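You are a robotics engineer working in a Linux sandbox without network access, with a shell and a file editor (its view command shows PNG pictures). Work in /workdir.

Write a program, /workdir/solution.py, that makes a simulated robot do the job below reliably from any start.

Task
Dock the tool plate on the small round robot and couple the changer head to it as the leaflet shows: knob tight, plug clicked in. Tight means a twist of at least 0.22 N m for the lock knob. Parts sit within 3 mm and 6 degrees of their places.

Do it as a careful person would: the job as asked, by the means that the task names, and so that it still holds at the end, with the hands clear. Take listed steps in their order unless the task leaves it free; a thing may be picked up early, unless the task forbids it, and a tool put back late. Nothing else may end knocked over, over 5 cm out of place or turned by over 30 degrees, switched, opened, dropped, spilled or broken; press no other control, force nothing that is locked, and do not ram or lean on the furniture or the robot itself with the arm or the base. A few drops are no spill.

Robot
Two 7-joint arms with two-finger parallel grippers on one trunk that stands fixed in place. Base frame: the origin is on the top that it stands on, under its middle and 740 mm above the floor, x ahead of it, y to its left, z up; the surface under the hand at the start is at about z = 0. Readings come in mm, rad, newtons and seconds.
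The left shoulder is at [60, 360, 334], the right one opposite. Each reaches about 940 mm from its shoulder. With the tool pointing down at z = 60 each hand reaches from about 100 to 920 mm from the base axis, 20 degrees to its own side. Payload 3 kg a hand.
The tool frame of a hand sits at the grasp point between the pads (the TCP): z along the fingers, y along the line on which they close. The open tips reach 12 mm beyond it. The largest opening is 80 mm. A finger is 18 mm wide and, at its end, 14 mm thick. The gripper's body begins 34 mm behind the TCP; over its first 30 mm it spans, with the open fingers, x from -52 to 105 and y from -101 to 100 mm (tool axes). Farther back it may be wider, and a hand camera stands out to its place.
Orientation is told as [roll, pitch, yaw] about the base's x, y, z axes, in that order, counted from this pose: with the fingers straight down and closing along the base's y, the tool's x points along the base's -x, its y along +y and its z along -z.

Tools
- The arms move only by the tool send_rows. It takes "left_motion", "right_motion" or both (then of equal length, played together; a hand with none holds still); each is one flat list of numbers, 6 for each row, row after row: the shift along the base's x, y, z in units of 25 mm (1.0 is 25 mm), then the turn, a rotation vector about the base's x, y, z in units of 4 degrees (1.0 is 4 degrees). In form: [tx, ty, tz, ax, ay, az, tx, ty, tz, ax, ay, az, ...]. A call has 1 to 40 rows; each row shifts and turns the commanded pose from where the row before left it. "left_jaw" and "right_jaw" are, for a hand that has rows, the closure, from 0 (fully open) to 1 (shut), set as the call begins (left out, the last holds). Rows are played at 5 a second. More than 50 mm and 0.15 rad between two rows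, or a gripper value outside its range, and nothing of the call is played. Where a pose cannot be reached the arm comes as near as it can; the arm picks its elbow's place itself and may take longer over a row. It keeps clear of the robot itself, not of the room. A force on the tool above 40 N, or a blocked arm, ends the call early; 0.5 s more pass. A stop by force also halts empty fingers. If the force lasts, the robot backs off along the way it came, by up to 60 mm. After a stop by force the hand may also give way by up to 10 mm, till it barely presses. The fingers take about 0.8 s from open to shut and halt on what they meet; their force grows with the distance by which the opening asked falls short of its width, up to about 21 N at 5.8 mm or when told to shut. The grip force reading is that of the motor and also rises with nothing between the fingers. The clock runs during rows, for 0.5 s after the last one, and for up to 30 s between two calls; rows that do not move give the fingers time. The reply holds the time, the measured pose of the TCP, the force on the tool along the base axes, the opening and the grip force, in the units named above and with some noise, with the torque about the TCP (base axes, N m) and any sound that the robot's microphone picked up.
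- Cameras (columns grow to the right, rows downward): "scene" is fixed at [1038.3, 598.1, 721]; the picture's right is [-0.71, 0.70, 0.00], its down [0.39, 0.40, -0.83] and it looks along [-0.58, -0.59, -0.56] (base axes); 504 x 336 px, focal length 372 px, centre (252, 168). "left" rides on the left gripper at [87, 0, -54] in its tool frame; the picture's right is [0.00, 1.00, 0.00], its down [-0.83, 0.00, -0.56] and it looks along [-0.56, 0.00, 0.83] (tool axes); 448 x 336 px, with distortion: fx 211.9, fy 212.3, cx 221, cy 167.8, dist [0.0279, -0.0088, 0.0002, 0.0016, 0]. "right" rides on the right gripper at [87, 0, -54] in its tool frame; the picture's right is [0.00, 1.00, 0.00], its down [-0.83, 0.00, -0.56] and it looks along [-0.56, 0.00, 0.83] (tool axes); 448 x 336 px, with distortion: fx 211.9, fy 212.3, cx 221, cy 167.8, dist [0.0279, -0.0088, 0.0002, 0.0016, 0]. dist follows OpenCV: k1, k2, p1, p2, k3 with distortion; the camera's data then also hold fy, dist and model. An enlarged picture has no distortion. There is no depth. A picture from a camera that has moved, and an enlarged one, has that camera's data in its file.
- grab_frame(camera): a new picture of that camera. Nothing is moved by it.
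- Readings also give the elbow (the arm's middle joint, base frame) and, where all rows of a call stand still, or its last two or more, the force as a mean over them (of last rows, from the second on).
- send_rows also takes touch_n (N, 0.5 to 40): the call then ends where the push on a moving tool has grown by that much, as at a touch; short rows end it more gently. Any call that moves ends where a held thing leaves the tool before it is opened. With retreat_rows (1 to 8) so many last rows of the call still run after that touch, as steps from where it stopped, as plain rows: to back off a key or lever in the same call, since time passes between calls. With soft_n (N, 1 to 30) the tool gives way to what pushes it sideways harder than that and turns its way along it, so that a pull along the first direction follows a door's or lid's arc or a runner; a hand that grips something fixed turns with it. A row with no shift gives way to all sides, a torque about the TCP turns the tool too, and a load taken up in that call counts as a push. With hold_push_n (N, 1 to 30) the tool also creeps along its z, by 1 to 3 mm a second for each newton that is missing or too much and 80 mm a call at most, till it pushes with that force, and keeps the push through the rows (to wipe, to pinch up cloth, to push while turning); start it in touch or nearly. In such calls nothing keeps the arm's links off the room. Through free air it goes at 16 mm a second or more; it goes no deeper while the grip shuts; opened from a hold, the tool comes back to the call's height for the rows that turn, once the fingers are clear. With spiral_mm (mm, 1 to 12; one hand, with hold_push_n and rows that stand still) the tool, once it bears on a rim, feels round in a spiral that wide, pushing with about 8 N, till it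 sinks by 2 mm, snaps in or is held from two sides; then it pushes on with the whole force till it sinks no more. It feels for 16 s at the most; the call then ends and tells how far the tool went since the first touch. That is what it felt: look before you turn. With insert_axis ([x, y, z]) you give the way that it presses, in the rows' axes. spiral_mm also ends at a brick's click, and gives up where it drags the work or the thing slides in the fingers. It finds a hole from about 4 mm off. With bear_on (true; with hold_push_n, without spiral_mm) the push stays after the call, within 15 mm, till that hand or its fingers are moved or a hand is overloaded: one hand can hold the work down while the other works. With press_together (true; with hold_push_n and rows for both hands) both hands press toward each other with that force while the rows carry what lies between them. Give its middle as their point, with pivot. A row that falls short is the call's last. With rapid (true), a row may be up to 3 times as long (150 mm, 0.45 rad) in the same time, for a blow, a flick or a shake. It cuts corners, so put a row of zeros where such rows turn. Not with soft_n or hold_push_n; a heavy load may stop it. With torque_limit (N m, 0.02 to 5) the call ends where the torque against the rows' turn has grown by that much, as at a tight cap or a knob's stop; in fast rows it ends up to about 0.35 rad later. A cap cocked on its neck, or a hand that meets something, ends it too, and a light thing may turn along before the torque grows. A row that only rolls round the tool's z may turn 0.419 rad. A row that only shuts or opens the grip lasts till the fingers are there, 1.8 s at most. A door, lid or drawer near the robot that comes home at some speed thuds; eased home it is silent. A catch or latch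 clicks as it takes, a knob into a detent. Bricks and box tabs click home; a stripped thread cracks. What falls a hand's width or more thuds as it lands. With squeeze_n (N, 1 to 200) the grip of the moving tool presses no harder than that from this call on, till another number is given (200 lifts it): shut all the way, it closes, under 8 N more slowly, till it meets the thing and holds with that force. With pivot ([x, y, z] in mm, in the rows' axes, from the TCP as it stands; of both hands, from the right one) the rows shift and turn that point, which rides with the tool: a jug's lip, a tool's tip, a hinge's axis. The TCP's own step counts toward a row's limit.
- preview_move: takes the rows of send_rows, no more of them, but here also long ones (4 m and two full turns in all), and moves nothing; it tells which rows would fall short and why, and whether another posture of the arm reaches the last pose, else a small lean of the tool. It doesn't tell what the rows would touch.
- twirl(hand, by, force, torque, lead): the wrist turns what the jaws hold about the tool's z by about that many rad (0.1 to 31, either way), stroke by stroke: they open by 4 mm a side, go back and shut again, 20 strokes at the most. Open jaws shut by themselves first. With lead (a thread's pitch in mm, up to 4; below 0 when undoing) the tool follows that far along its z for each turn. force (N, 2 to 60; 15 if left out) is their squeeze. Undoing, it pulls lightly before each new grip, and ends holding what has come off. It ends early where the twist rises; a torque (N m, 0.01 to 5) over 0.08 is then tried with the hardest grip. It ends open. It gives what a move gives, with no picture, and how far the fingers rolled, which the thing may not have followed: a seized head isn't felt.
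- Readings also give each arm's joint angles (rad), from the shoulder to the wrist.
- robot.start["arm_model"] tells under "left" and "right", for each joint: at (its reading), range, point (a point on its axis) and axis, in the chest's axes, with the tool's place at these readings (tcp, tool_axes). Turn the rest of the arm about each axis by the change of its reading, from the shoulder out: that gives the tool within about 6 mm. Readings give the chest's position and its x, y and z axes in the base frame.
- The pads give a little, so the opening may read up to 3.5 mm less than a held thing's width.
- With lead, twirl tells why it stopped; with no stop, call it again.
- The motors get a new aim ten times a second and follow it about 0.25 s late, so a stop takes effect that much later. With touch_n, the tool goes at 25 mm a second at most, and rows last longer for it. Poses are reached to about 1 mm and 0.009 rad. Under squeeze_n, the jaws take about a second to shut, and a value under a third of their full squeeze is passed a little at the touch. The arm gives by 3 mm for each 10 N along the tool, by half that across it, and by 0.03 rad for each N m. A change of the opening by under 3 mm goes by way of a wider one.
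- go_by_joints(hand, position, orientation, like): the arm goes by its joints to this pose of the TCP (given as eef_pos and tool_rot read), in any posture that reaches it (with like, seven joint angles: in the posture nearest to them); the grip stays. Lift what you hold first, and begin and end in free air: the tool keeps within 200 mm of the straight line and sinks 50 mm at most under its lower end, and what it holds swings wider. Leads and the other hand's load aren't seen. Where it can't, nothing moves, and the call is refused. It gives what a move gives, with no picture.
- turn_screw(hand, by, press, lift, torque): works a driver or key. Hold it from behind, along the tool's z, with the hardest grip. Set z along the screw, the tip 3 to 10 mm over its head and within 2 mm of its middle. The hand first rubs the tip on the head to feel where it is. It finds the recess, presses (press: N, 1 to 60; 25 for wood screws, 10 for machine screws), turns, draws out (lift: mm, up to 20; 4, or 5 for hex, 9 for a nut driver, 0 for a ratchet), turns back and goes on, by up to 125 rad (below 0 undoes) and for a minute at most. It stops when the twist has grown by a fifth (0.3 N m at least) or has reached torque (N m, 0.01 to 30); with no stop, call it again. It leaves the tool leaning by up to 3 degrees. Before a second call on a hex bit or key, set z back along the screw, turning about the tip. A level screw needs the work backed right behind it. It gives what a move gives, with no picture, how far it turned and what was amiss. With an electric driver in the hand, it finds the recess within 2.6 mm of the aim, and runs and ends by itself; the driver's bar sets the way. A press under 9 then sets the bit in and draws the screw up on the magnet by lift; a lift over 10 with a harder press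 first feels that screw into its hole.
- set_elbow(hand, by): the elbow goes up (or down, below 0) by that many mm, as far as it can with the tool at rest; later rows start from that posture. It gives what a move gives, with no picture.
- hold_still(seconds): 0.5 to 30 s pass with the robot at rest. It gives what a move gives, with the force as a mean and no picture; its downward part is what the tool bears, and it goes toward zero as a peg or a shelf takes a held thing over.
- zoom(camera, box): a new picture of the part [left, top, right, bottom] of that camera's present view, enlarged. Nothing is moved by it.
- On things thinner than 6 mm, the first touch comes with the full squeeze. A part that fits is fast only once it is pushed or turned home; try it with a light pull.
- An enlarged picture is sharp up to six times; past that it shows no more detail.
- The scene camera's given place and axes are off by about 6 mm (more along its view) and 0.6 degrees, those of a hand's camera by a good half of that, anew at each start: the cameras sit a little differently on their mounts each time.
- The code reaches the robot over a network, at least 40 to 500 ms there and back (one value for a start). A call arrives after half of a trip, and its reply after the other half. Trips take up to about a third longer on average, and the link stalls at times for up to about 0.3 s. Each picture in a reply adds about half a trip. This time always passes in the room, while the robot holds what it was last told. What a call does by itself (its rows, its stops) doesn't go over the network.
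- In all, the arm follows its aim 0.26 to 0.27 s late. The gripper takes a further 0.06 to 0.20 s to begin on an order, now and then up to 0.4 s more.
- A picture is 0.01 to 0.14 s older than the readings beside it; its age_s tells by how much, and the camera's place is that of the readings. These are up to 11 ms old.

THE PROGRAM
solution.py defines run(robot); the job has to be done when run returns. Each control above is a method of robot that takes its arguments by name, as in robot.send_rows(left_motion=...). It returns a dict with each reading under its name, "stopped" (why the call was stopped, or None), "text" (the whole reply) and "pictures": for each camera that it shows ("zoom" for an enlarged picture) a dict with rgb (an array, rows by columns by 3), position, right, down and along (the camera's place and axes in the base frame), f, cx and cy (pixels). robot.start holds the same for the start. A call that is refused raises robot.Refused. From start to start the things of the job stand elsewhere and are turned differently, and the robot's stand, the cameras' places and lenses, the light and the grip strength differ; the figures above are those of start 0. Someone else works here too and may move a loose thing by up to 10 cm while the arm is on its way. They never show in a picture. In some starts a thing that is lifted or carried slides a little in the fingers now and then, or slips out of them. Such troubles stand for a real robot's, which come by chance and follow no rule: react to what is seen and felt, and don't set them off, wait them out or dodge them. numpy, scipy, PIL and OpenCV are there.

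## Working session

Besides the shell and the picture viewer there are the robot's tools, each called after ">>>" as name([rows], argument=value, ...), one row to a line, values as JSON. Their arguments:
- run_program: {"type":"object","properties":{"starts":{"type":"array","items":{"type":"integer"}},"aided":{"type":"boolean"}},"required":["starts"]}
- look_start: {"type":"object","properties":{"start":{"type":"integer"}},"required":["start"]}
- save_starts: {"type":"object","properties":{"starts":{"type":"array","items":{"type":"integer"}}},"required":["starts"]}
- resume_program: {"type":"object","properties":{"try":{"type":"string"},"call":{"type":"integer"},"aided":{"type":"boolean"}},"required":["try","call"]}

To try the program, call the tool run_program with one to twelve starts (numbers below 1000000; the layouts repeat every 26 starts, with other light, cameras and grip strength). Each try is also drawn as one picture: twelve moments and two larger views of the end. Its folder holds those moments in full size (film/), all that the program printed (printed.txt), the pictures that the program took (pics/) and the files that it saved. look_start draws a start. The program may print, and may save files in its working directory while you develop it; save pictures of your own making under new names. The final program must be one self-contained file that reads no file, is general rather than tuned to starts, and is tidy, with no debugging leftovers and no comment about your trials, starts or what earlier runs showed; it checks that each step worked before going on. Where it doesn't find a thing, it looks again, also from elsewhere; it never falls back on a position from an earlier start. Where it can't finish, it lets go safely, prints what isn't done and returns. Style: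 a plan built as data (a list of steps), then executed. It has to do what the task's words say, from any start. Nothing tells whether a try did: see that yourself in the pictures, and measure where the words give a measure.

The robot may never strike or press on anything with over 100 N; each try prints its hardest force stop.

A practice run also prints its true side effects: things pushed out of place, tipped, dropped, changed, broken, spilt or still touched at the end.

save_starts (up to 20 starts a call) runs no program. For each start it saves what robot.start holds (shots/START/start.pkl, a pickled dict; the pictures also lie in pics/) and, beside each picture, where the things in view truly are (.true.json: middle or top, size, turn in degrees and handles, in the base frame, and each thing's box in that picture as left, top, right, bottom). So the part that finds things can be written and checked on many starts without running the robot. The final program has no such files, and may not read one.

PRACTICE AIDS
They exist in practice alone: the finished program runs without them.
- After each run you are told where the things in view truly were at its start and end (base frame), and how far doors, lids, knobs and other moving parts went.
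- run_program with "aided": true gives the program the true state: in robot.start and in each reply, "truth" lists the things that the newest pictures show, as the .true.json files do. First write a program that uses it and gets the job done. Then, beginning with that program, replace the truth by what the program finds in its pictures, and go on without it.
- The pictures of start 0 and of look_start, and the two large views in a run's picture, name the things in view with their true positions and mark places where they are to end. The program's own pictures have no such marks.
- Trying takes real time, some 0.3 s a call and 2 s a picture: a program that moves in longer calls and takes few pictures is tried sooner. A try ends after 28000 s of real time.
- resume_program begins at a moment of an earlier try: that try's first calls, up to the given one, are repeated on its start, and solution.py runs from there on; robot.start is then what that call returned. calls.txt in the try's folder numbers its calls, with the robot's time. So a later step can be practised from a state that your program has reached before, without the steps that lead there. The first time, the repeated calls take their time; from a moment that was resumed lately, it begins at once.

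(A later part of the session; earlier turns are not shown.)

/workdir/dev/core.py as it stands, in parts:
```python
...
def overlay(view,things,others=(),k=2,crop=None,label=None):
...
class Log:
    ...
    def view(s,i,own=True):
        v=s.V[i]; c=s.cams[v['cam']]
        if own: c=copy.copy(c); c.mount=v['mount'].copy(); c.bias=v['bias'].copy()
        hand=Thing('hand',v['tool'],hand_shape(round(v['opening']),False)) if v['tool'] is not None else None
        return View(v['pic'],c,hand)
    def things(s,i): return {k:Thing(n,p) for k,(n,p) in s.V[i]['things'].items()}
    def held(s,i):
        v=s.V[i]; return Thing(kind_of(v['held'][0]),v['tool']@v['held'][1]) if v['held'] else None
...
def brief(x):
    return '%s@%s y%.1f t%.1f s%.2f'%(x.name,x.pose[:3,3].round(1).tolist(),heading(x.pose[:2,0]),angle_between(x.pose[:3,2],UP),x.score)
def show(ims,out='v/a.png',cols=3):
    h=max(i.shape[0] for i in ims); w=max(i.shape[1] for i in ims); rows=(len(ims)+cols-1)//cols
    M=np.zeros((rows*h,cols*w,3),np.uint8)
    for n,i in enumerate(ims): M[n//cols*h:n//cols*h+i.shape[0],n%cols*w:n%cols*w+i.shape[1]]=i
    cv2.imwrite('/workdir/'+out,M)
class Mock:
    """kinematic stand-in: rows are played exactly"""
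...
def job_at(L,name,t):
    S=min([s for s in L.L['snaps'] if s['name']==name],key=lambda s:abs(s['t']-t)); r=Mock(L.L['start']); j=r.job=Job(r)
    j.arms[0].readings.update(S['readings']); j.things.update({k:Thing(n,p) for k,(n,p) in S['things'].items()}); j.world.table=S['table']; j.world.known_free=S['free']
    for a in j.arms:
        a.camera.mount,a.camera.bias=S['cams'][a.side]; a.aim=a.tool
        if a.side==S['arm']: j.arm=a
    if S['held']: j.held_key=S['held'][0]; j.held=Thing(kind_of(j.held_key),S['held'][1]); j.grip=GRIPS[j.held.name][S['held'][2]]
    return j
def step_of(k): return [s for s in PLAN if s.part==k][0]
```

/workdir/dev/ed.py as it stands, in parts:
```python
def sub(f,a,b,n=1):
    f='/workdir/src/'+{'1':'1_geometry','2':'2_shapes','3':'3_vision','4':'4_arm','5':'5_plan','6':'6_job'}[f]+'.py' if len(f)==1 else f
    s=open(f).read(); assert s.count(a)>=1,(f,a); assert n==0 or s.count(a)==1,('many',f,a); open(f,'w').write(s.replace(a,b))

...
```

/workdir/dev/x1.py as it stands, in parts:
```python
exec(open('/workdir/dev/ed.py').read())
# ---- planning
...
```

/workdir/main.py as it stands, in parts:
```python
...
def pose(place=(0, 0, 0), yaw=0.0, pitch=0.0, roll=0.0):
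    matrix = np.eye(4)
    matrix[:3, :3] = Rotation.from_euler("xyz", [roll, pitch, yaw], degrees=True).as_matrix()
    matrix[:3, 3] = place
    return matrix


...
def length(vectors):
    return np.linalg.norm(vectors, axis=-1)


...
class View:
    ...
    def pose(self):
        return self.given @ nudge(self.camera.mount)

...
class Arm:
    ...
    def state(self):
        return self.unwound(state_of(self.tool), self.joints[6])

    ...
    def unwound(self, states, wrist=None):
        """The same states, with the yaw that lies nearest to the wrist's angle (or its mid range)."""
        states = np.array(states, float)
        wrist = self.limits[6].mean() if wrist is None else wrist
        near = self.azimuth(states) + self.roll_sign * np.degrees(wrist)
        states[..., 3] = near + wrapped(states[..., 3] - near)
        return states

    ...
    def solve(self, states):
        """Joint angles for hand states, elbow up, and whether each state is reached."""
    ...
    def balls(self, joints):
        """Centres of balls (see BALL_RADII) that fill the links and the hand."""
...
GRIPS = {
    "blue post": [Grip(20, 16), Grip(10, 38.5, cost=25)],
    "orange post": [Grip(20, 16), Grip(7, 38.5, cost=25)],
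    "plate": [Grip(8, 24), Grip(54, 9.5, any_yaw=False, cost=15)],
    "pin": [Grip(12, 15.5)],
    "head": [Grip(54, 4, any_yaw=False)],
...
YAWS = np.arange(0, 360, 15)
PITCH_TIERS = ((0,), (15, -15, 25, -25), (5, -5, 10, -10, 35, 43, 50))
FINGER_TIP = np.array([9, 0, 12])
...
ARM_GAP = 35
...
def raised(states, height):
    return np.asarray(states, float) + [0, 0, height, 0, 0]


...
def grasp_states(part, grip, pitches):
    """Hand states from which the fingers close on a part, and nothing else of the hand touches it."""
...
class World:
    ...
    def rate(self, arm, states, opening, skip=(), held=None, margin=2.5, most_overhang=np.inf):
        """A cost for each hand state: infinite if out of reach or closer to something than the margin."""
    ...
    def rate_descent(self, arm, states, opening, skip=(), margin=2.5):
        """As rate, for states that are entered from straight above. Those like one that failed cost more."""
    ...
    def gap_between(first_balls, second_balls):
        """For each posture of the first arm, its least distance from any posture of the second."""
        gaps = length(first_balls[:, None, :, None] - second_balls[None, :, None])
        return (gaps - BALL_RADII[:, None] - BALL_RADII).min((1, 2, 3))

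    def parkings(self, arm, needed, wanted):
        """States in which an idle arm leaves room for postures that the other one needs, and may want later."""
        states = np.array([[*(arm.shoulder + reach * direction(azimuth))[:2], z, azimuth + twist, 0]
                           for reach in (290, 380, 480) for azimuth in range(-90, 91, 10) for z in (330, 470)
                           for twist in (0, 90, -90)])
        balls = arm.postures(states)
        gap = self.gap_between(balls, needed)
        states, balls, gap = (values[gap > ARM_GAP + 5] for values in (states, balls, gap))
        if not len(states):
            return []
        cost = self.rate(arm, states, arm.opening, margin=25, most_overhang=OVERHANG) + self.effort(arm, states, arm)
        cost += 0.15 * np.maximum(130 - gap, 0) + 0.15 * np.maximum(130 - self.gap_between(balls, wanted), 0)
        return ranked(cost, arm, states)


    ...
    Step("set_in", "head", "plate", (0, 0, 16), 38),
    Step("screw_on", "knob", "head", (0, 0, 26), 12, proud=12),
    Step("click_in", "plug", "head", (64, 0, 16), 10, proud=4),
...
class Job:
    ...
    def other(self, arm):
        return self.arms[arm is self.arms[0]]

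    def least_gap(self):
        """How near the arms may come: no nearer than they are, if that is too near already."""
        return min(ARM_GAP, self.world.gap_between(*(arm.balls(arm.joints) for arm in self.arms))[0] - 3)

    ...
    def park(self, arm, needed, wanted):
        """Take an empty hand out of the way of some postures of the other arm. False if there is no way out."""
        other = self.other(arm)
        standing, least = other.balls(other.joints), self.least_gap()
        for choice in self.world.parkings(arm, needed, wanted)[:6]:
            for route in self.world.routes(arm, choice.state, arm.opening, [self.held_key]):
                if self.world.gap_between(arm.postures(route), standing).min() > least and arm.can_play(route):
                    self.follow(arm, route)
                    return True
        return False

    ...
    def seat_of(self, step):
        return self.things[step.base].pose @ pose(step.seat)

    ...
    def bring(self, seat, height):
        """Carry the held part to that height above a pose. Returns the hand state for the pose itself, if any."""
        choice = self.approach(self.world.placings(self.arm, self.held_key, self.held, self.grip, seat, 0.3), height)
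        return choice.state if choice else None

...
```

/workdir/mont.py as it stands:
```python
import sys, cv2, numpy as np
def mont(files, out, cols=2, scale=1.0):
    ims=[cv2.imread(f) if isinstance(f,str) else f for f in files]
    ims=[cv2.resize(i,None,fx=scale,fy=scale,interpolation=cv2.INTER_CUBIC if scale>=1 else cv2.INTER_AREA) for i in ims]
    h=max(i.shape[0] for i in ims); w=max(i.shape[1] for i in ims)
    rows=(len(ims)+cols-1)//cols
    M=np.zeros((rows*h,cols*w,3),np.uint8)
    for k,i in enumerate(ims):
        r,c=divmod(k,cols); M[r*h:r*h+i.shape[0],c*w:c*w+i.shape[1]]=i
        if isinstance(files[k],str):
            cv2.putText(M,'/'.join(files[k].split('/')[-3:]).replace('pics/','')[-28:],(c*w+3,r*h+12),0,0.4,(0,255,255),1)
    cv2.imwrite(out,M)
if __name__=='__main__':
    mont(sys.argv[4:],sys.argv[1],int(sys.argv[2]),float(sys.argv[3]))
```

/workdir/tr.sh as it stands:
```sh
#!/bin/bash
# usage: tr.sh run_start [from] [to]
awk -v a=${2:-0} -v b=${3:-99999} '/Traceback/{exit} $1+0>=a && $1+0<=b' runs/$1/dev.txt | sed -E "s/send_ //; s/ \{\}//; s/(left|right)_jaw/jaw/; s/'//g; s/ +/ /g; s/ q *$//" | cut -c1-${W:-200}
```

View /workdir/runs/013_start7/film.png

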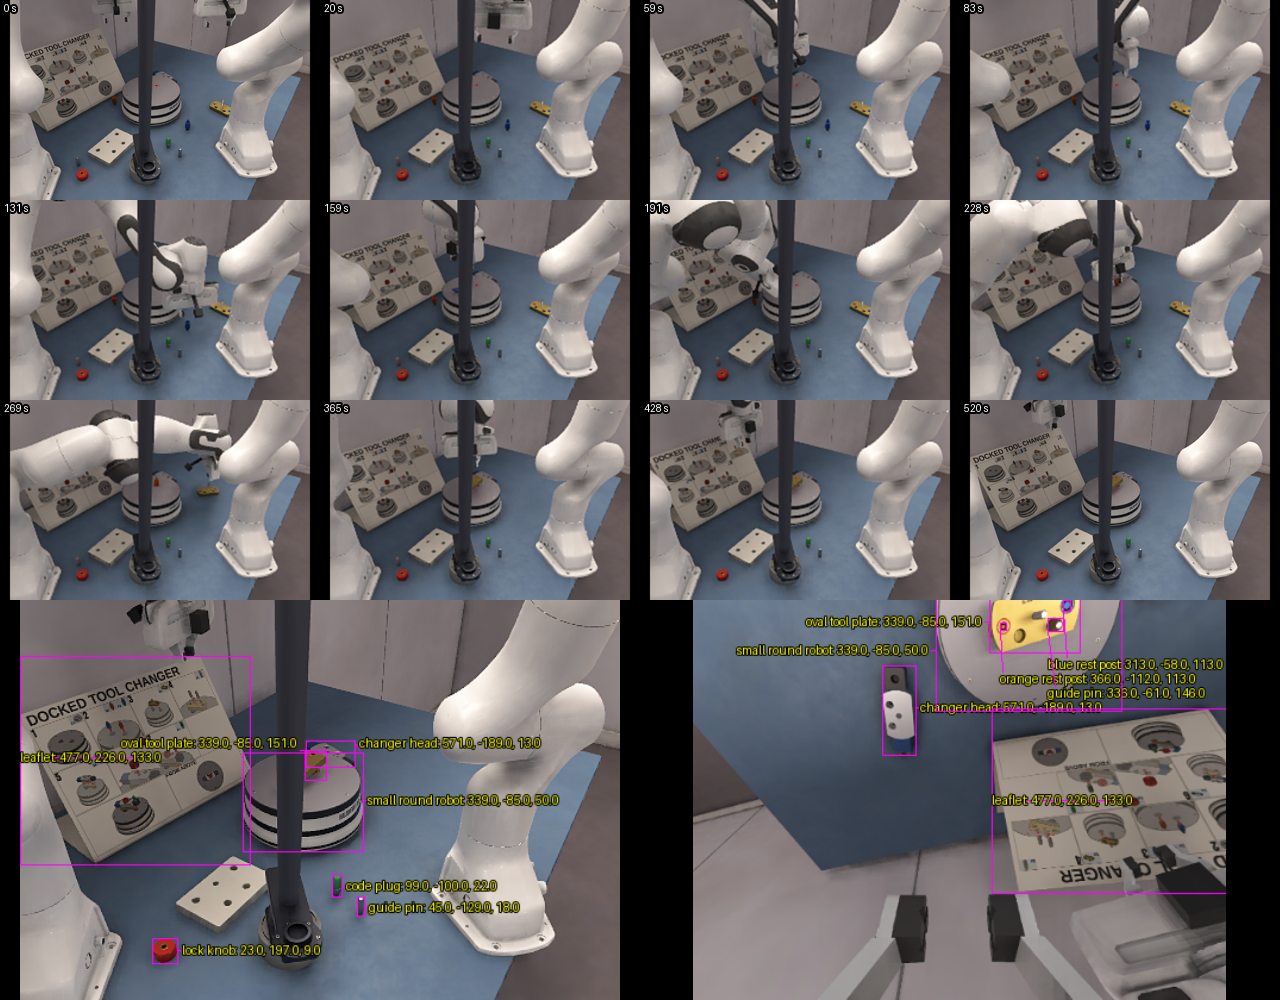

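```bash
cd /workdir && grep -E "TROUBLE|=>" runs/013_start10/dev.txt | cut -c1-170 | awk '$1>250' | head -40; cat > dev/a16.py <<'E'
exec(open('/workdir/dev/core.py').read())
L=Log('013_start10'); 
S=[s for s in L.L['snaps'] if s['name']=='push_clear']; print([s['t'] for s in S][:3])
j=job_at(L,'push_clear',S[0]['t'])
for k,t in j.things.items(): print(k,brief(t))
print(j.world.table.round())
key=S[0]['args'][0]; part=j.things[key]
for arm in j.arms:
  print(arm.side,length(part.pose[:2,3]-arm.shoulder[:2]))
  for p in (0,-15,-25,-35,-43,15,25,35,43):
    st=arm.unwound(grasp_states(part,GRIPS['pin'][0],(p,)))
    if len(st):
        q,ok=arm.solve(st); c=j.world.rate_descent(arm,st,32,[key])
        print(p,len(st),ok.sum(),np.isfinite(c).sum(),np.round(c.min()),q[ok,3].max().round(2) if ok.any() else '')
E
python3 dev/a16.py
```

```text
 264.7      => inspect pin@[909.5, -147.2, 0.0] y0.0 t0.0 s0.63 cpu 1.4
 264.7     => find  cpu 14.6
 264.7     => approach NONE of 0 cpu 0.0
 264.7     TROUBLE push_clear the pin 1 is out of reach
 264.7    TROUBLE fetch the pin 1 is out of reach
 264.7   TROUBLE line_up the pin 1 is out of reach
 264.7  TROUBLE set_in the pin 1 is out of reach
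 283.9      => inspect pin@[909.6, -147.3, 0.0] y0.0 t0.0 s0.64 cpu 1.9
 283.9     => find  cpu 15.3
 283.9     => approach NONE of 0 cpu 0.0
 283.9     TROUBLE push_clear the pin 1 is out of reach
 283.9    TROUBLE fetch the pin 1 is out of reach
 283.9   TROUBLE line_up the pin 1 is out of reach
 283.9  TROUBLE set_in the pin 1 is out of reach
 303.8      => inspect pin@[909.5, -147.2, 0.0] y0.0 t0.0 s0.63 cpu 2.6
 303.8     => find  cpu 16.0
 303.8     => approach NONE of 0 cpu 0.0
 303.8     TROUBLE push_clear the pin 1 is out of reach
 303.8    TROUBLE fetch the pin 1 is out of reach
 303.8   TROUBLE line_up the pin 1 is out of reach
 303.8  TROUBLE set_in the pin 1 is out of reach
 323.8      => inspect pin@[909.5, -147.2, 0.0] y0.0 t0.0 s0.60 cpu 2.5
 323.8     => find  cpu 15.3
 323.8     => approach NONE of 0 cpu 0.0
 323.8     TROUBLE push_clear the pin 1 is out of reach
 323.8    TROUBLE fetch the pin 1 is out of reach
 323.8   TROUBLE line_up the pin 1 is out of reach
 323.8  TROUBLE set_in the pin 1 is out of reach
 342.4      => inspect pin@[909.5, -147.1, 0.0] y0.0 t0.0 s0.61 cpu 2.7
 342.4     => find  cpu 14.5
 342.4     => approach NONE of 0 cpu 0.0
 342.4     TROUBLE push_clear the pin 1 is out of reach
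 342.4    TROUBLE fetch the pin 1 is out of reach
 342.4   TROUBLE line_up the pin 1 is out of reach
 342.4  TROUBLE set_in the pin 1 is out of reach
 362.5      => inspect pin@[909.7, -147.1, 0.0] y0.0 t0.0 s0.62 cpu 2.5
 362.5     => find  cpu 15.6
 362.5     => approach NONE of 0 cpu 0.0
 362.5     TROUBLE push_clear the pin 1 is out of reach
 362.5    TROUBLE fetch the pin 1 is out of reach
[214.3, 243.5, 264.7]
round robot round robot@[599.7, -79.8, 0.0] y-180.0 t0.0 s0.00
leaflet leaflet@[851.8, -350.0, 0.0] y173.8 t0.0 s0.00
holder holder@[869.9, -60.1, 0.0] y-0.1 t0.0 s0.00
plate plate@[599.8, -80.2, 124.0] y-179.7 t0.0 s0.00
head head@[487.9, -261.6, 0.0] y-3.1 t0.0 s0.00
knob knob@[704.7, 124.1, 0.0] y0.0 t0.0 s0.00
plug plug@[818.1, 109.0, -0.0] y0.0 t0.0 s0.00
blue post blue post@[637.5, -79.7, 88.0] y-180.0 t0.0 s0.00
orange post orange post@[561.7, -80.0, 88.0] y-180.0 t0.0 s0.00
pin 1 pin@[909.0, -146.9, 0.0] y0.0 t0.0 s0.00
pin 2 pin@[642.1, 110.5, -0.0] y0.0 t0.0 s0.00
[[1220.  119.]
 [1219.  362.]
 [1218.  368.]
 [1218.  373.]
 [1217.  378.]
 [1216.  383.]
 [1213.  386.]
 [1208.  388.]
 [ 457.  397.]
 [ 397.  397.]
 [ 145.  392.]
 [ 138.  391.]
 [   9.  241.]
 [   5.  231.]
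 [   2.  218.]
 [  26. -242.]
 [  82. -430.]
 [ 100. -484.]
 [ 123. -515.]
 [ 127. -518.]
 [ 158. -523.]
 [ 426. -525.]
 [ 482. -525.]
 [ 803. -520.]
 [1218. -340.]]
left 988.8425962075393
0 24 0 0 inf 
-15 24 0 0 inf 
-25 24 0 0 inf 
-35 24 0 0 inf 
-43 24 0 0 inf 
15 24 0 0 inf 
25 24 0 0 inf 
35 24 0 0 inf 
43 24 0 0 inf 
right 875.395426159925
0 24 0 0 inf 
-15 24 0 0 inf 
-25 24 0 0 inf 
-35 24 5 1 14.0 0.81
-43 24 5 0 inf 0.9
15 24 0 0 inf 
25 24 0 0 inf 
35 24 3 0 inf 0.81
43 24 3 0 inf 0.9
```

```bash
cd /workdir && grep -n "screw_on" runs/013_start14/dev.txt | head -4; t=$(grep -m1 "screw_on" runs/013_start14/dev.txt | awk '{print $1}'); W=260 ./tr.sh 013_start14 $t 9999 | head -70
```

```text
438: 421.0  screw_on knob
482: 496.1  TROUBLE screw_on the knob is not tight; its top is -4.5 mm above its place
484: 496.1  screw_on knob
591: 615.9  TROUBLE screw_on the knob is not to be seen
 421.0 confirm head
 421.0 pic 50 right
 421.0 => confirm head@[428.9, -150.7, 140.0] y-89.4 t0.0 s0.82 seat [ 428.7 -150.5 140. ] cpu 0.2
 421.0 => set_in cpu 4.5
 421.0 screw_on knob
 421.0 line_up knob
 421.0 fetch knob
 421.0 find knob
 421.0 approach 55
 421.0 r 18 {jaw: 0.31} [250.4, -41.2, 69.8] [0.0, -0.1, 0.1] F [-0.3, 1.0, 0.6] w 55.1 q [0.1, 0.2, 0.7, 2.8, -0.6, 0.3, 1.5] 
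 428.1 => approach right c22 [250.0, -41.0, 15.0, 0.0, 0.0] w35 dTrue cpu 0.3
 428.1 pick knob right c22 [250.0, -41.0, 15.0, 0.0, 0.0] w35 dTrue
 428.1 look_again knob
 428.1 pic 51 right
 428.1 => look_again knob@[250.3, -41.7, 0.0] y0.0 t0.0 s0.65 cpu 0.2
 428.1 r 1 [250.5, -41.5, 61.4] [0.0, 0.0, 0.0] F [0.8, 0.7, 0.8] w 55.1
 429.6 r 10 {touch_n: 6} [250.8, -41.9, 14.1] [0.0, 0.0, 0.0] F [-0.2, -0.4, 0.8] w 55.1
 432.4 look_again knob
 432.4 pic 52 right
 432.4 => look_again knob@[250.4, -41.5, 0.0] y0.0 t0.0 s0.60 cpu 0.1
 432.4 r 1 [250.8, -41.7, 14.3] [0.0, 0.0, 0.1] F [-0.1, 0.6, -0.3] w 55.1
 433.8 r 3 {jaw: 1.0} [250.2, -41.0, 15.4] [0.5, 0.1, 0.1] F [0.0, -0.8, 0.7] w 35.2
 435.6 r 3 [249.7, -41.5, 69.6] [-0.1, 0.0, 0.1] F [0.1, 0.9, -0.2] w 35.2
 436.9 approach 34
 436.9 r 4 [249.3, -41.4, 185.6] [0.0, 0.0, 0.1] F [0.3, 0.9, 0.4] w 35.2
 439.7 set_e r 0 {hand: right, by: 80} [249.4, -41.2, 185.5] [-0.1, 0.0, 0.1] F [-0.6, 0.3, -0.7] w 35.2 q [0.7, -0.3, 0.4, 2.8, 0.2, 0.6, 0.9] [right hand out of reach, approached as far as the arm can: row 1]
 441.5 r 13 [429.8, -151.5, 214.8] [0.3, 0.3, 75.6] F [1.0, -0.1, 0.2] w 35.2 q [0.6, -0.2, -0.1, 2.6, -0.0, 0.7, -0.8] 
 444.9 => approach right c14 [429.0, -151.0, 181.0, 76.0, 0.0] wNone dTrue cpu 0.5
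 444.9 r 2 {touch_n: 5} [429.4, -150.9, 204.4] [-0.1, 0.1, 75.6] F [0.6, 0.4, -0.3] w 35.2
 446.1 look_in_hand
 446.1 pic 53 right
 446.1 => look_in_hand knob@[-1.2, 0.5, 15.6] y180.0 t179.5 s0.70 lean 0.5 cpu 0.7
 446.1 adjust head 
 446.1 => adjust head@[429.0, -150.6, 140.0] y-89.4 t0.0 s0.79 cpu 0.1
 446.1 r 1 {touch_n: 5} [430.1, -151.9, 197.0] [0.2, -0.4, 75.6] F [0.3, 0.1, -0.7] w 35.2
 448.3 r 1 [430.0, -151.8, 197.1] [0.2, -0.3, 75.6] F [-0.1, -0.1, -1.4] w 35.2
 449.2 r 1 [428.9, -152.3, 198.1] [0.2, -0.3, 75.6] F [-0.1, -0.4, -0.6] w 35.2
 450.2 => line_up cpu 3.5
 450.2 lower knob 4
 450.2 r 5 {touch_n: 4} [428.9, -152.3, 193.0] [-0.2, -0.2, 75.6] F [-0.2, 0.4, 0.1] w 35.2 q TOUCH 
 451.9 => lower foot 177.4 seat 166.0 cpu 0.0
 451.9 twirl r 0 {hand: right, by: 25, lead: 1.25, torque: 0.35} [429.5, -152.3, 190.9] [-0.3, 0.0, 115.2] F [0.4, -0.6, -0.1] w 0.2 q [0.6, -0.1, -0.1, 2.6, -0.0, 0.6, -1.5] the grip shut on nothing [fingers rolled: 5.585, strokes: 3]
 487.7 feel_top knob@[429.0, -150.6, 166.0] y-89.4 t0.0 s0.70
 487.7 r 3 [428.9, -150.7, 214.3] [0.2, 0.0, 115.2] F [0.7, -0.8, 0.7] w 0.2
 489.1 r 3 {jaw: 0.9} [428.9, -150.8, 214.1] [0.2, 0.0, 115.2] F [0.4, 0.3, 0.2] w 8.1
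 490.8 r 16 {touch_n: 3} [428.9, -150.2, 191.5] [0.2, 0.0, 115.2] F [0.3, 0.5, -1.1] w 8.1 q [0.6, -0.1, -0.1, 2.6, -0.0, 0.6, -1.5] 
 494.8 r 3 [427.5, -150.9, 246.1] [-0.3, 0.0, 115.2] F [0.2, -0.2, 0.1] w 8.1
 496.1 => feel_top -4.50 cpu 0.0
 496.1 TROUBLE screw_on the knob is not tight; its top is -4.5 mm above its place
 496.1 recover
 496.1 screw_on knob
 496.1 line_up knob
 496.1 fetch knob
 496.1 find knob
 496.1 inspect knob knob@[429.0, -150.6, 178.0] y-89.4 t0.0 s0.00
 496.1 r 2 {jaw: 0.0} [418.8, -135.1, 321.7] [0.0, 0.0, 119.8] F [-0.3, 0.2, -0.7] w 79.9
 498.0 pic 54 right
 498.0 => inspect NOT THERE cpu 0.4
 498.0 r 9 {jaw: 0.0} [451.7, -150.1, 246.7] [0.0, 0.0, -179.6] F [0.4, 0.2, -0.3] w 79.9
 501.6 pic 55 right
 501.6 pic 56 right
 501.6 r 22 {jaw: 0.0} [349.0, -99.7, 285.9] [-0.3, -11.5, 20.5] F [-0.4, -0.4, -0.3] w 79.9 q [0.4, -0.6, 0.4, 2.8, 0.2, 0.7, 0.2] 
 508.0 set_e r 0 {hand: right, by: 80} [349.1, -99.7, 285.8] [-0.3, -11.5, 20.8] F [0.5, -0.1, 0.4] w 79.9 q [0.6, -0.5, 0.2, 2.8, 0.0, 0.7, 0.4] [right hand out of reach, approached as far as the arm can: row 1]
 509.3 r 3 {jaw: 0.0} [334.0, -92.8, 291.5] [0.2, -13.0, -1.4] F [-1.3, 0.1, 1.8] w 79.9
 510.7 set_e r 0 {hand: right, by: 80} [334.2, -92.7, 291.4] [0.2, -13.0, -1.1] F [0.4, -0.1, 0.1] w 79.9 q [0.7, -0.5, 0.2, 2.8, -0.1, 0.8, 0.9] [right hand out of reach, approached as far as the arm can: row 1]
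 512.0 r 4 {jaw: 0.0} [314.8, -84.0, 298.0] [-0.1, -14.9, -30.3] F [0.7, 0.0, 1.0] w 79.9
 513.6 pic 57 right
 513.6 pic 58 right
 513.6 survey -90.0 200 480
 513.6 set_e r 0 {hand: right, by: 80} [315.1, -83.9, 298.2] [0.0, -14.9, -30.1] F [0.4, 0.7, -0.6] w 79.9 q [0.9, -0.5, 0.1, 2.7, -0.3, 0.9, 1.6] [right hand out of reach, approached as far as the arm can: row 1]
```

```bash
cd /workdir && cat > dev/a17.py <<'E'
exec(open('/workdir/dev/core.py').read())
L=Log('013_start14'); ims=[]
for i in (52,53,54):
    v=L.view(i); print(i,[(t['name'],t.get('middle'),t.get('turn')) for t in L.V[i]['truth'] if any(k in t['name'] for k in ('knob','plate','head'))][:3] if isinstance(L.V[i]['truth'],list) else L.V[i]['truth'])
    th=[L.held(i)] if L.held(i) else []
    ims.append(overlay(v,th+[L.things(i)['head']]*(i>52),k=1))
show(ims)
for m in L.L['moves']:
    if m[0]=='twirl': print(m[3]['text'])
E
python3 dev/a17.py | cut -c1-600; for s in 1 2 4 6 9 11 13 15 16; do grep -E "twirl|feel_top -?[0-9]|lower foot 17" runs/013_start$s/dev.txt | sed -E "s/\{.*\} //; s/F \[.*\] (the|\[)/ \1/" | cut -c1-220; done | head -60
```

```text
52 [('oval tool plate', None, None), ('changer head', None, None), ('lock knob', None, None)]
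53 [('oval tool plate', None, None), ('changer head', None, None), ('lock knob', None, None)]
54 [('oval tool plate', None, None), ('changer head', None, None), ('lock knob', None, None)]
time_s: 487.7
left_eef_pos: [510.6, 196.2, 328.9]
left_tool_rot: [0.005, 0.0, -1.922]
left_force: [0.8, 0.3, 0.6]
left_mean force: [0.05, 0.16, -0.03]
left_ft_torque: [0.04, -0.03, -0.01]
left_gripper_width: 23.9
left_grasp_force: 0.1
left_joint angles: [-1.6, 0.466, 2.047, 2.285, -0.461, 1.124, -1.218]
left_elbow: [132.4, 469.6, 632.9]
right_eef_pos: [429.5, -152.3, 190.9]
right_tool_rot: [-0.005, 0.0, 2.011]
right_force: [0.4, -0.6, -0.1]
right_mean force: [-0.08, 0.03, 0.1]
right_ft_torque: [-0.06, 0.0, 0.02]
right_gripper_width: 0.2
right_grasp_force: 19.6
right_joint angles: [0.567, -0.129, -0.058, 2.637, -0.014, 0.63, -1.489]
right_elbow: [98.0, -343.7, 658.5]
chest position: [0.1, 0.2, 333.9]
chest axes: [[1.0, 0.0, 0.0], [0.0, 1.0, 0.0], [0.0, 0.0, 1.0]]
fingers rolled: 5.585
strokes: 3
stopped: the grip shut on nothing
 388.2   => lower foot 174.4 seat 166.0 cpu 0.0
 388.2       twirl l 0 [399.6, -79.4, 184.9] [-0.4, -0.3, 129.8] F [-0.6, 0.1, 0.2] w 52.5 q [-1.4, -0.4, 2.3, 2.2, 0.4, 0.8, -3.4]  ['fingers rolled: 18.151', 'strokes: 7']
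 460.6       twirl l 0 [400.0, -80.5, 182.6] [-0.5, -0.5, 129.6] F [-0.2, 0.6, 0.4] w 53.7 q [-1.4, -0.4, 2.3, 2.2, 0.4, 0.8, -3.4]  ['fingers rolled: 15.708', 'strokes: 6']
 531.6       twirl l 0 [400.6, -81.0, 184.6] [-0.2, -0.3, -91.0]  the twist at the wrist rose to the torque asked for ['fingers rolled: 4.904', 'strokes: 5']
 590.9   => feel_top 0.20 cpu 0.0
 510.6   => lower foot 177.5 seat 166.0 cpu 0.0
 510.6       twirl r 0 [430.5, -51.0, 190.6] [0.2, 0.1, -50.4] F [0.3, -0.1, 0.6] w 53.5 q [0.4, 0.0, 0.3, 2.4, -0.0, 0.7, 1.6]  ['fingers rolled: 18.151', 'strokes: 7']
 578.7       twirl r 0 [430.2, -50.8, 187.1] [0.4, -0.4, -50.4] F [0.6, -0.2, 0.1] w 52.4 q [0.4, 0.0, 0.3, 2.5, -0.0, 0.6, 1.6]  ['fingers rolled: 15.708', 'strokes: 6']
 643.9       twirl r 0 [430.4, -49.7, 186.0] [-0.3, 0.3, 93.8]  the twist at the wrist rose to the torque asked for ['fingers rolled: 6.894', 'strokes: 5']
 700.6   => feel_top 0.30 cpu 0.0
 487.6   => lower foot 173.5 seat 166.0 cpu 0.0
 487.6       twirl l 0 [379.4, -198.8, 184.1] [-0.2, 0.5, 75.1] F [0.5, -0.4, 0.2] w 53.7 q [0.2, 0.7, 1.0, 1.8, -0.7, 1.0, -3.5]  ['fingers rolled: 20.42', 'strokes: 7']
 556.7       twirl l 0 [379.5, -199.4, 180.1] [-0.8, 0.4, 85.1] F [0.4, -0.4, -0.5] w 53.7 q [0.2, 0.7, 1.0, 1.8, -0.7, 1.0, -3.3]  ['fingers rolled: 15.533', 'strokes: 6']
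 620.6       twirl l 0 [380.7, -199.8, 183.4] [0.1, 0.3, 148.7]  the twist at the wrist rose to the torque asked for ['fingers rolled: 2.129', 'strokes: 3']
 655.6   => feel_top 0.50 cpu 0.0
 365.9   => lower foot 174.2 seat 166.0 cpu 0.0
 365.9       twirl l 0 [400.0, -79.8, 184.6] [-0.5, -0.4, 78.3] F [-0.3, 0.2, 0.7] w 54.8 q [-0.2, 0.5, 1.1, 2.2, -0.6, 0.8, -3.6]  ['fingers rolled: 19.024', 'strokes: 7']
 435.8       twirl l 0 [399.5, -79.6, 180.3] [-0.5, -0.4, 76.6] F [-0.2, -0.4, 0.2] w 54.8 q [-0.2, 0.5, 1.1, 2.2, -0.6, 0.8, -3.6]  ['fingers rolled: 15.708', 'strokes: 6']
 505.4       twirl l 0 [401.4, -80.4, 181.3] [0.3, -0.2, -129.3]  the twist at the wrist rose to the torque asked for ['fingers rolled: 3.927', 'strokes: 4']
 554.3   => feel_top 0.60 cpu 0.0
 462.0   => lower foot 173.7 seat 166.0 cpu 0.0
 462.0       twirl l 0 [379.4, -99.4, 185.3] [-0.1, 0.1, 75.6] F [-0.7, 0.0, 0.5] w 54.5 q [-0.1, 0.5, 1.1, 2.1, -0.6, 0.8, -3.6]  ['fingers rolled: 17.279', 'strokes: 7']
 528.7       twirl l 0 [380.1, -99.7, 181.5] [-0.4, 0.4, 75.0] F [0.3, 0.3, 0.6] w 54.8 q [-0.1, 0.5, 1.1, 2.1, -0.6, 0.8, -3.6]  ['fingers rolled: 15.708', 'strokes: 6']
 593.0       twirl l 0 [380.5, -99.8, 183.2] [-0.3, -0.1, -159.2]  the twist at the wrist rose to the torque asked for ['fingers rolled: 7.173', 'strokes: 5']
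 649.1   => feel_top 0.20 cpu 0.0
 440.3   => lower foot 176.8 seat 166.0 cpu 0.0
 440.3       twirl r 0 [430.4, -148.9, 187.5] [-0.3, 0.0, -65.5] F [0.7, -0.3, 0.1] w 53.7 q [0.2, -0.1, 0.3, 2.6, 0.1, 0.6, 1.6]  ['fingers rolled: 18.151', 'strokes: 7']
 508.0       twirl r 0 [430.0, -149.0, 183.8] [-0.3, -0.5, -75.9] F [0.3, -0.3, 0.9] w 53.7 q [0.2, -0.1, 0.4, 2.6, 0.1, 0.6, 1.8]  ['fingers rolled: 15.882', 'strokes: 6']
 574.8       twirl r 0 [430.0, -148.7, 186.6] [-0.2, -0.3, 59.6]  the twist at the wrist rose to the torque asked for ['fingers rolled: 6.981', 'strokes: 5']
 631.8   => feel_top 0.50 cpu 0.0
 342.5   => lower foot 177.6 seat 166.0 cpu 0.0
 342.5       twirl l 0 [399.2, -80.6, 189.0] [0.0, 0.1, 84.4] F [-0.5, -1.0, -0.9] w 54.4 q [-0.1, 0.4, 1.0, 2.2, -0.5, 0.8, -3.6]  ['fingers rolled: 18.675', 'strokes: 7']
 410.9       twirl l 0 [399.3, -79.7, 186.0] [0.3, 0.5, 84.2] F [-1.1, 0.2, -0.9] w 54.4 q [-0.1, 0.4, 1.1, 2.2, -0.5, 0.8, -3.5]  ['fingers rolled: 15.708', 'strokes: 6']
 478.2       twirl l 0 [400.0, -79.8, 187.2] [0.3, 0.5, -132.5]  the twist at the wrist rose to the torque asked for ['fingers rolled: 7.261', 'strokes: 5']
 538.4   => feel_top 0.50 cpu 0.0
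 404.2   => lower foot 176.0 seat 166.0 cpu 0.0
 404.2       twirl l 0 [400.3, -79.3, 187.5] [0.6, 0.6, 78.9] F [0.3, 0.3, 0.0] w 53.3 q [-0.3, 0.7, 1.3, 2.1, -0.8, 1.0, -3.5]  ['fingers rolled: 19.024', 'strokes: 7']
 471.6       twirl l 0 [399.5, -79.8, 184.4] [0.4, 0.3, 78.6] F [-0.8, 0.6, -0.6] w 53.3 q [-0.2, 0.6, 1.2, 2.1, -0.7, 0.9, -3.5]  ['fingers rolled: 15.708', 'strokes: 6']
 537.0       twirl l 0 [400.9, -79.3, 184.8] [0.2, 0.1, -121.8]  the twist at the wrist rose to the torque asked for ['fingers rolled: 7.592', 'strokes: 5']
 595.9   => feel_top 0.30 cpu 0.0
 430.9   => lower foot 173.3 seat 166.0 cpu 0.0
 430.9       twirl r 0 [399.5, -80.0, 187.8] [0.0, -0.2, -59.9] F [-1.0, -0.4, -0.6] w 52.6 q [0.3, -0.1, 0.4, 2.6, 0.1, 0.6, 1.7]  ['fingers rolled: 18.326', 'strokes: 7']
 498.9       twirl r 0 [399.8, -80.6, 184.8] [0.6, -0.1, -60.0] F [0.2, -0.9, 0.3] w 53.6 q [0.3, -0.1, 0.4, 2.6, 0.1, 0.6, 1.7]  ['fingers rolled: 15.708', 'strokes: 6']
 564.8       twirl r 0 [401.1, -80.0, 184.4] [0.6, 0.0, 119.8]  the twist at the wrist rose to the torque asked for ['fingers rolled: 4.189', 'strokes: 4']
 609.5   => feel_top 0.30 cpu 0.0
```

View /workdir/v/a.png

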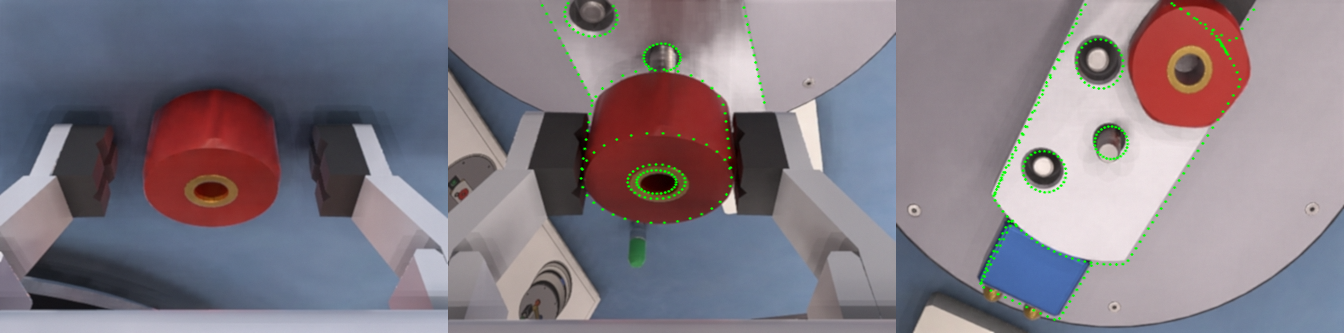

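```bash
cd /workdir && cat dev/truth.py; python3 - <<'E'
exec(open('/workdir/dev/core.py').read())
L=Log('013_start14')
for i in (53,54):
    for t in L.V[i]['truth']:
        if any(k in t['name'] for k in ('knob','plate','head')): print(i,{k:v for k,v in t.items() if k not in('box','boxes')})
E
```

```text
NAMES={'blue rest post':'blue post','orange rest post':'orange post','oval tool plate':'plate','guide pin':'pin','changer head':'head','lock knob':'knob','code plug':'plug','leaflet':'leaflet','small round robot':'round robot','peg holder':'holder'}
def true_thing(t):
    n=NAMES[t['name']]; c=np.array(t['centre'],float); T=pose((c[0],c[1],t['foot_top_z'][0]),t['yaw'])
    if n=='head': T=T@pose((2,0,0))
    return Thing(n,T)
def true_things(lists):
    seen={}
    for L in lists:
        for t in L: seen[(t['name'],tuple(np.round(np.array(t['centre'][:2])/4).astype(int)) if 'pin' in t['name'] else 0)]=t
    out={};k=0
    for t in seen.values():
        th=true_thing(t)
        if th.name=='pin': k+=1; out['pin %d'%k]=th
        else: out[th.name]=th
    return out
def shot_things(i): return true_things([json.load(open('/workdir/shots/%d/pics/000_%s.true.json'%(i,c)))['things'] for c in ('scene','left','right')])
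class FR:
    def __init__(s,i): s.start=pickle.load(open('/workdir/shots/%d/start.pkl'%i,'rb'))
SEATS=[('blue post',(-38,0,88)),('orange post',(38,0,88)),('plate',(0,0,124)),('pin 1',(-20,15,128)),('pin 2',(20,15,128)),('head',(0,0,140)),('knob',(0,0,166)),('plug',(64,0,156))]
def shot_view(i,c):
    s=pickle.load(open('/workdir/shots/%d/start.pkl'%i,'rb')); p=dict(s['pictures'][c]); hand=None
    if c!='scene':
        K=np.array([[p['f'],0,p['cx']-.5],[0,p['fy'],p['cy']-.5],[0,0,1]]); p['rgb']=cv2.undistort(p['rgb'],K,p['dist'])
        hand=Thing('hand',pose(s[c+'_eef_pos'])@TOOL_DOWN,hand_shape(80,False))
    return View(p,Camera(FR(i),c),hand)
53 {'name': 'oval tool plate', 'centre': [429.0, -150.0, 151.0], 'size': [104.0, 54.0, 54.0], 'yaw': -90.0, 'tilt': 0, 'foot_top_z': [124.0, 178.0]}
53 {'name': 'changer head', 'centre': [430.0, -149.0, 153.0], 'size': [168.0, 54.0, 26.0], 'yaw': -90.0, 'tilt': 0, 'foot_top_z': [140.0, 166.0]}
53 {'name': 'lock knob', 'centre': [429.0, -150.0, 198.0], 'size': [36.0, 36.0, 18.0], 'yaw': -168.0, 'tilt': 0, 'foot_top_z': [189.0, 207.0]}
54 {'name': 'oval tool plate', 'centre': [430.0, -150.0, 151.0], 'size': [104.0, 54.0, 54.0], 'yaw': -90.0, 'tilt': 0, 'foot_top_z': [124.0, 178.0]}
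54 {'name': 'changer head', 'centre': [430.0, -149.0, 153.0], 'size': [168.0, 54.0, 26.0], 'yaw': -90.0, 'tilt': 0, 'foot_top_z': [140.0, 166.0]}
54 {'name': 'lock knob', 'centre': [423.0, -185.0, 175.0], 'size': [36.0, 36.0, 18.0], 'yaw': -97.0, 'tilt': 0, 'foot_top_z': [166.0, 184.0]}
```

```bash
cd /workdir && cat > dev/a16.py <<'E'
exec(open('/workdir/dev/core.py').read())
L=Log('013_start10'); 
S=[s for s in L.L['snaps'] if s['name']=='push_clear']
j=job_at(L,'push_clear',S[0]['t'])
key=S[0]['args'][0]; part=j.things[key]; arm=j.arms[1]
for p in (-30,-35,-43,30,35,43,50):
    st=arm.unwound(grasp_states(part,GRIPS['pin'][0],(p,)))
    q,ok=arm.solve(st); q2,ok2=arm.solve(raised(st,55))
    c=j.world.rate(arm,st,32,[key]); c2=j.world.rate(arm,raised(st,55),32,[key])
    for i in np.flatnonzero(ok): print(p,st[i].round(),q[i].round(2),ok2[i],q2[i,3].round(2),c[i].round(),c2[i].round())
E
python3 dev/a16.py
```

```text
-30 [ 909. -147.   30.    0.  -30.] [ 0.26  1.48 -0.01  0.59 -0.22  0.57  0.42] True 0.83 inf 1.0
-30 [ 909. -147.   30.   15.  -30.] [ 0.25  1.44  0.    0.67  0.02  0.51 -0.03] True 0.87 18.0 0.0
-30 [ 909. -147.   30.   30.  -30.] [ 0.23  1.49  0.01  0.56  0.24  0.59 -0.46] True 0.82 22.0 1.0
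-35 [ 909. -147.   30.    0.  -35.] [ 0.25  1.41 -0.02  0.76 -0.34  0.4   0.53] True 0.93 inf 0.0
-35 [ 909. -147.   30.   15.  -35.] [ 0.25  1.39  0.    0.81  0.02  0.33 -0.04] True 0.97 inf 0.0
-35 [ 909. -147.   30.   30.  -35.] [ 0.24  1.41  0.02  0.75  0.37  0.42 -0.59] True 0.92 14.0 0.0
-35 [ 909. -147.   30.   45.  -35.] [ 0.21  1.55  0.02  0.46  0.5   0.67 -0.91] True 0.8 inf 2.0
-35 [ 909. -147.   30.  -15.  -35.] [ 0.28  1.5  -0.02  0.56 -0.51  0.61  0.9 ] True 0.82 inf 1.0
-43 [ 909. -147.   30.    0.  -43.] [ 0.27  1.39 -0.1   0.85 -0.51  0.2   0.76] True 1.01 inf 15.0
-43 [ 909. -147.   30.   15.  -43.] [ 0.24  1.39  0.01  0.9   0.03  0.11 -0.05] True 1.06 inf 8.0
-43 [ 909. -147.   30.   30.  -43.] [ 0.22  1.39  0.1   0.84  0.57  0.23 -0.84] True 1.0 inf 0.0
-43 [ 909. -147.   30.   45.  -43.] [ 0.21  1.43  0.04  0.71  0.81  0.48 -1.22] True 0.89 inf 0.0
-43 [ 909. -147.   30.  -15.  -43.] [ 0.28  1.42 -0.04  0.73 -0.81  0.45  1.19] True 0.91 inf 4.0
30 [ 909. -147.   30.  180.   30.] [ 0.26  1.48 -0.01  0.59 -0.22  0.57 -2.72] True 0.83 inf 1.0
30 [ 909. -147.   30.  195.   30.] [ 0.25  1.44  0.    0.67  0.02  0.51 -3.17] True 0.87 18.0 0.0
30 [ 909. -147.   30.  210.   30.] [ 0.23  1.49  0.01  0.56  0.24  0.59 -3.61] True 0.82 inf inf
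35 [ 909. -147.   30.  165.   35.] [ 0.28  1.5  -0.02  0.56 -0.51  0.61 -2.24] True 0.82 inf 1.0
35 [ 909. -147.   30.  180.   35.] [ 0.25  1.41 -0.02  0.76 -0.34  0.4  -2.61] True 0.93 inf 0.0
35 [ 909. -147.   30.  195.   35.] [ 0.25  1.39  0.    0.81  0.02  0.33 -3.18] True 0.97 inf 0.0
43 [ 909. -147.   30.  165.   43.] [ 0.28  1.42 -0.04  0.73 -0.81  0.45 -1.95] True 0.91 inf 4.0
43 [ 909. -147.   30.  180.   43.] [ 0.27  1.39 -0.1   0.85 -0.51  0.2  -2.38] True 1.01 inf 15.0
43 [ 909. -147.   30.  195.   43.] [ 0.24  1.39  0.01  0.9   0.03  0.11 -3.19] True 1.06 inf 8.0
50 [ 909. -147.   30.  150.   50.] [ 0.33  1.58 -0.04  0.43 -0.96  0.73 -1.66] True 0.77 inf inf
50 [ 909. -147.   30.  165.   50.] [ 0.27  1.41 -0.06  0.76 -1.1   0.4  -1.67] True 0.93 inf 14.0
50 [ 909. -147.   30.  180.   50.] [ 0.36  1.42 -0.32  0.87 -0.53  0.05 -2.17] True 1.02 inf inf
50 [ 909. -147.   30.  195.   50.] [ 0.23  1.42  0.03  0.91 -0.01 -0.06 -3.17] True 1.09 inf inf
```

```bash
cd /workdir && for s in 2 7 14 4 9 15; do echo "== $s"; t=$(grep -m1 "TROUBLE line_up.*anew" runs/013_start$s/dev.txt | awk '{print $1}'); grep -n -B60 -m1 "TROUBLE line_up.*anew" runs/013_start$s/dev.txt | grep -E "=> approach|preview|park|set_down|fetch|pick" | cut -d- -f2- | sed -E 's/ +/ /g' | cut -c1-250 | uniq -c | tail -12; done
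```

```text
== 2
      1  206.2 fetch plate
      1  206.2 park left 
      1  233.4 => approach right c17 [348.0, -289.0, 38.0, 45.0, -15.0] w8 dTrue cpu 3.2
      1  233.4 pick plate right c17 [348.0, -289.0, 38.0, 45.0, -15.0] w8 dTrue
      1  242.6 => fetch cpu 11.4
      1  242.6 => approach NONE of 1 cpu 3.7
      1  242.6 set_down plate
      1  252.4 => approach right c2 [430.0, -401.0, 37.0, 167.0, -15.0] wNone dTrue cpu 0.3
== 7
      1  231.5 fetch plate
      1  231.5 park right 
      1  243.6 => approach left c35 [269.0, -377.0, 37.0, -150.0, -10.0] w8 dTrue cpu 0.7
      1  243.6 pick plate left c35 [269.0, -377.0, 37.0, -150.0, -10.0] w8 dTrue
      1  253.9 => fetch cpu 6.3
      1  253.9 park right 
      1  253.9 => approach NONE of 1 cpu 0.7
      1  253.9 set_down plate
      1  253.9 park right 
      1  261.0 => approach left c0 [415.0, -366.0, 37.0, -94.0, -10.0] wNone dTrue cpu 0.7
== 14
      1  177.3 fetch plate
      8  177.3 park right 
      1  177.3 => approach NONE of 41 cpu 4.0
      5  177.3 park right 
      1  199.6 => approach left c48 [204.0, -303.0, 39.0, 15.0, 43.0] w8 dTrue cpu 3.1
      1  199.6 pick plate left c48 [204.0, -303.0, 39.0, 15.0, 43.0] w8 dTrue
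      1  208.6 => fetch cpu 15.0
      1  208.6 park right 
      1  208.6 => approach NONE of 1 cpu 2.3
      1  208.6 set_down plate
      1  208.6 park right 
      1  215.7 => approach left c2 [139.0, -150.0, 38.0, -18.0, 43.0] wNone dTrue cpu 0.4
== 4
      1  411.5 fetch knob
      2  411.5 park right 
      1  423.4 => approach left c40 [149.0, -192.0, 15.0, 15.0, 0.0] w35 dTrue cpu 1.5
      1  423.4 pick knob left c40 [149.0, -192.0, 15.0, 15.0, 0.0] w35 dTrue
      1  432.8 => fetch cpu 4.3
      8  432.8 park right 
      1  432.8 => approach NONE of 21 cpu 6.1
      1  432.8 set_down knob
      1  432.8 park right 
      1  450.0 => approach left c1 [157.0, -141.0, 15.0, -150.0, -0.0] wNone dTrue cpu 1.4
      1  458.0 => set_down cpu 3.0
== 9
      1  391.4 set_down knob
      1  391.4 park right 
      1  397.2 => approach left c2 [157.0, -159.0, 17.0, -30.0, -10.0] wNone dTrue cpu 1.1
      1  404.2 park right 
      1  408.0 => approach left c26 [157.0, -159.0, 15.0, 0.0, 0.0] w35 dTrue cpu 0.7
      1  408.0 pick knob left c26 [157.0, -159.0, 15.0, 0.0, 0.0] w35 dTrue
      1  418.6 => fetch cpu 33.2
      8  418.6 park right 
      1  418.6 => approach NONE of 21 cpu 5.4
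      1  418.6 set_down knob
      1  418.6 park right 
      1  433.1 => approach left c1 [157.0, -159.0, 15.0, -120.0, 0.0] wNone dTrue cpu 1.4
== 15
      1  286.5 fetch head
      1  286.5 park right 
      1  300.7 => approach left c37 [113.0, -141.0, 17.0, -259.0, -5.0] w54 dTrue cpu 1.4
      1  300.7 pick head left c37 [113.0, -141.0, 17.0, -259.0, -5.0] w54 dTrue
      1  309.2 park right 
      1  309.2 => approach NONE of 1 cpu 0.9
      1  309.2 set_down head
      1  309.2 park right 
      1  326.0 => approach left c1 [489.0, 258.0, 16.0, -0.0, -5.0] wNone dTrue cpu 3.0
      1  333.7 => set_down cpu 5.1
```

```bash
cd /workdir && cp -r src src_013 && cat dev/ed.py && python3 - <<'E'
exec(open('/workdir/dev/ed.py').read())
sub('6','''        """How near the arms may come: no nearer than they are, if that is too near already."""
        return min(ARM_GAP, self.world.gap_between(*(arm.balls(arm.joints) for arm in self.arms))[0] - 3)''',
'''        """How near the arms may come: less than usual while one works close to the other."""
        return min(ARM_GAP, self.world.gap_between(*(arm.balls(arm.joints) for arm in self.arms))[0] - 20)''')
sub('6','self.world.parkings(arm, needed, wanted)[:6]','self.world.parkings(arm, needed, wanted, least + 5)[:6]')
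sub('5','def parkings(self, arm, needed, wanted):','def parkings(self, arm, needed, wanted, least_gap):')
sub('5','values[gap > ARM_GAP + 5]','values[gap > least_gap]')
sub('5','(5, -5, 10, -10, 35, 43, 50))','(5, -5, 10, -10, 30, -30, 36, -36, 43, 50))')
sub('6','12, proud=12)','12, proud=8)')
E
cat > dev/a18.py <<'E'
exec(open('/workdir/dev/core.py').read())
Mock.set_elbow=lambda s,**k:{'stopped':None}
for run,t,key in (('7',438.9,'pin 2'),('2',242.6,'plate'),('7',253.9,'plate'),('14',208.6,'plate'),('4',432.8,'knob'),('9',418.6,'knob'),('15',309.2,'head')):
    L=Log('013_start'+run); j=job_at(L,'set_down',t); arm=j.arm; step=step_of(key); idle=j.other(arm)
    print('==',run,key,arm.side,arm.state.round(),'idle',idle.state.round(),'gap',j.world.gap_between(*(a.balls(a.joints) for a in j.arms)).round())
    t0=time.process_time(); print(j.bring(j.seat_of(step),step.depth+22),round(time.process_time()-t0))
E
python3 dev/a18.py
```

```text
def sub(f,a,b,n=1):
    f='/workdir/src/'+{'1':'1_geometry','2':'2_shapes','3':'3_vision','4':'4_arm','5':'5_plan','6':'6_job'}[f]+'.py' if len(f)==1 else f
    s=open(f).read(); assert s.count(a)>=1,(f,a); assert n==0 or s.count(a)==1,('many',f,a); open(f,'w').write(s.replace(a,b))

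def between(f,a,b,new):
    f='/workdir/src/'+{'1':'1_geometry','2':'2_shapes','3':'3_vision','4':'4_arm','5':'5_plan','6':'6_job'}[f]+'.py'
    s=open(f).read(); assert s.count(a)==1,(a,s.count(a)); i=s.index(a); k=s.index(b,i) if b else len(s); open(f,'w').write(s[:i]+new+s[k:])
== 7 pin 2 left [  47. -130.   85. -210.  -15.] idle [ 475. -120.  470.   30.    0.] gap [21.]
   move right 16 [247.0, -582.0, 470.0, -50.0, -0.0]
   move left 17 [365.0, -89.0, 191.0, -165.0, -15.0]
[ 364.50474724  -89.46044757  157.09765366 -165.19429151  -14.7824242 ] 2
== 2 plate right [ 347. -288.   92.   45.  -15.] idle [ 511.  195.  467. -110.    0.] gap [371.]
None 2
== 7 plate left [ 268. -377.   92. -150.  -10.] idle [ 511. -196.  470.  110.   -0.] gap [32.]
   move left 15 [339.0, -85.0, 196.0, -229.0, -10.0]
[ 339.39381677  -85.19786394  161.39986099 -229.4192119    -9.56841396] 0
== 14 plate left [ 205. -304.   95.   15.   43.] idle [ 540. -358.  469.  -90.   -0.] gap [71.]
None 1
== 4 knob left [ 150. -191.   70.   15.   -0.] idle [ 474. -120.  470.  120.    0.] gap [32.]
None 4
== 9 knob left [ 158. -160.   69.    0.    0.] idle [ 512. -196.  470.  110.    0.] gap [41.]
   move right 2 [533.0, -277.0, 470.0, 100.0, -0.0]
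   move left 20 [380.0, -100.0, 215.0, -104.0, 0.0]
[ 3.79872451e+02 -9.98111264e+01  1.80998477e+02 -1.04315492e+02
  1.14591788e-01] 1
== 15 head left [ 113. -142.   71. -259.   -5.] idle [ 387. -170.  472.  120.   -0.] gap [31.]
   move right 5 [440.0, -360.0, 470.0, 90.0, -0.0]
   move left 17 [400.0, -80.0, 216.0, -180.0, -5.0]
[ 400.39876338  -80.19134072  156.1        -179.90104138   -4.92743704] 1
```

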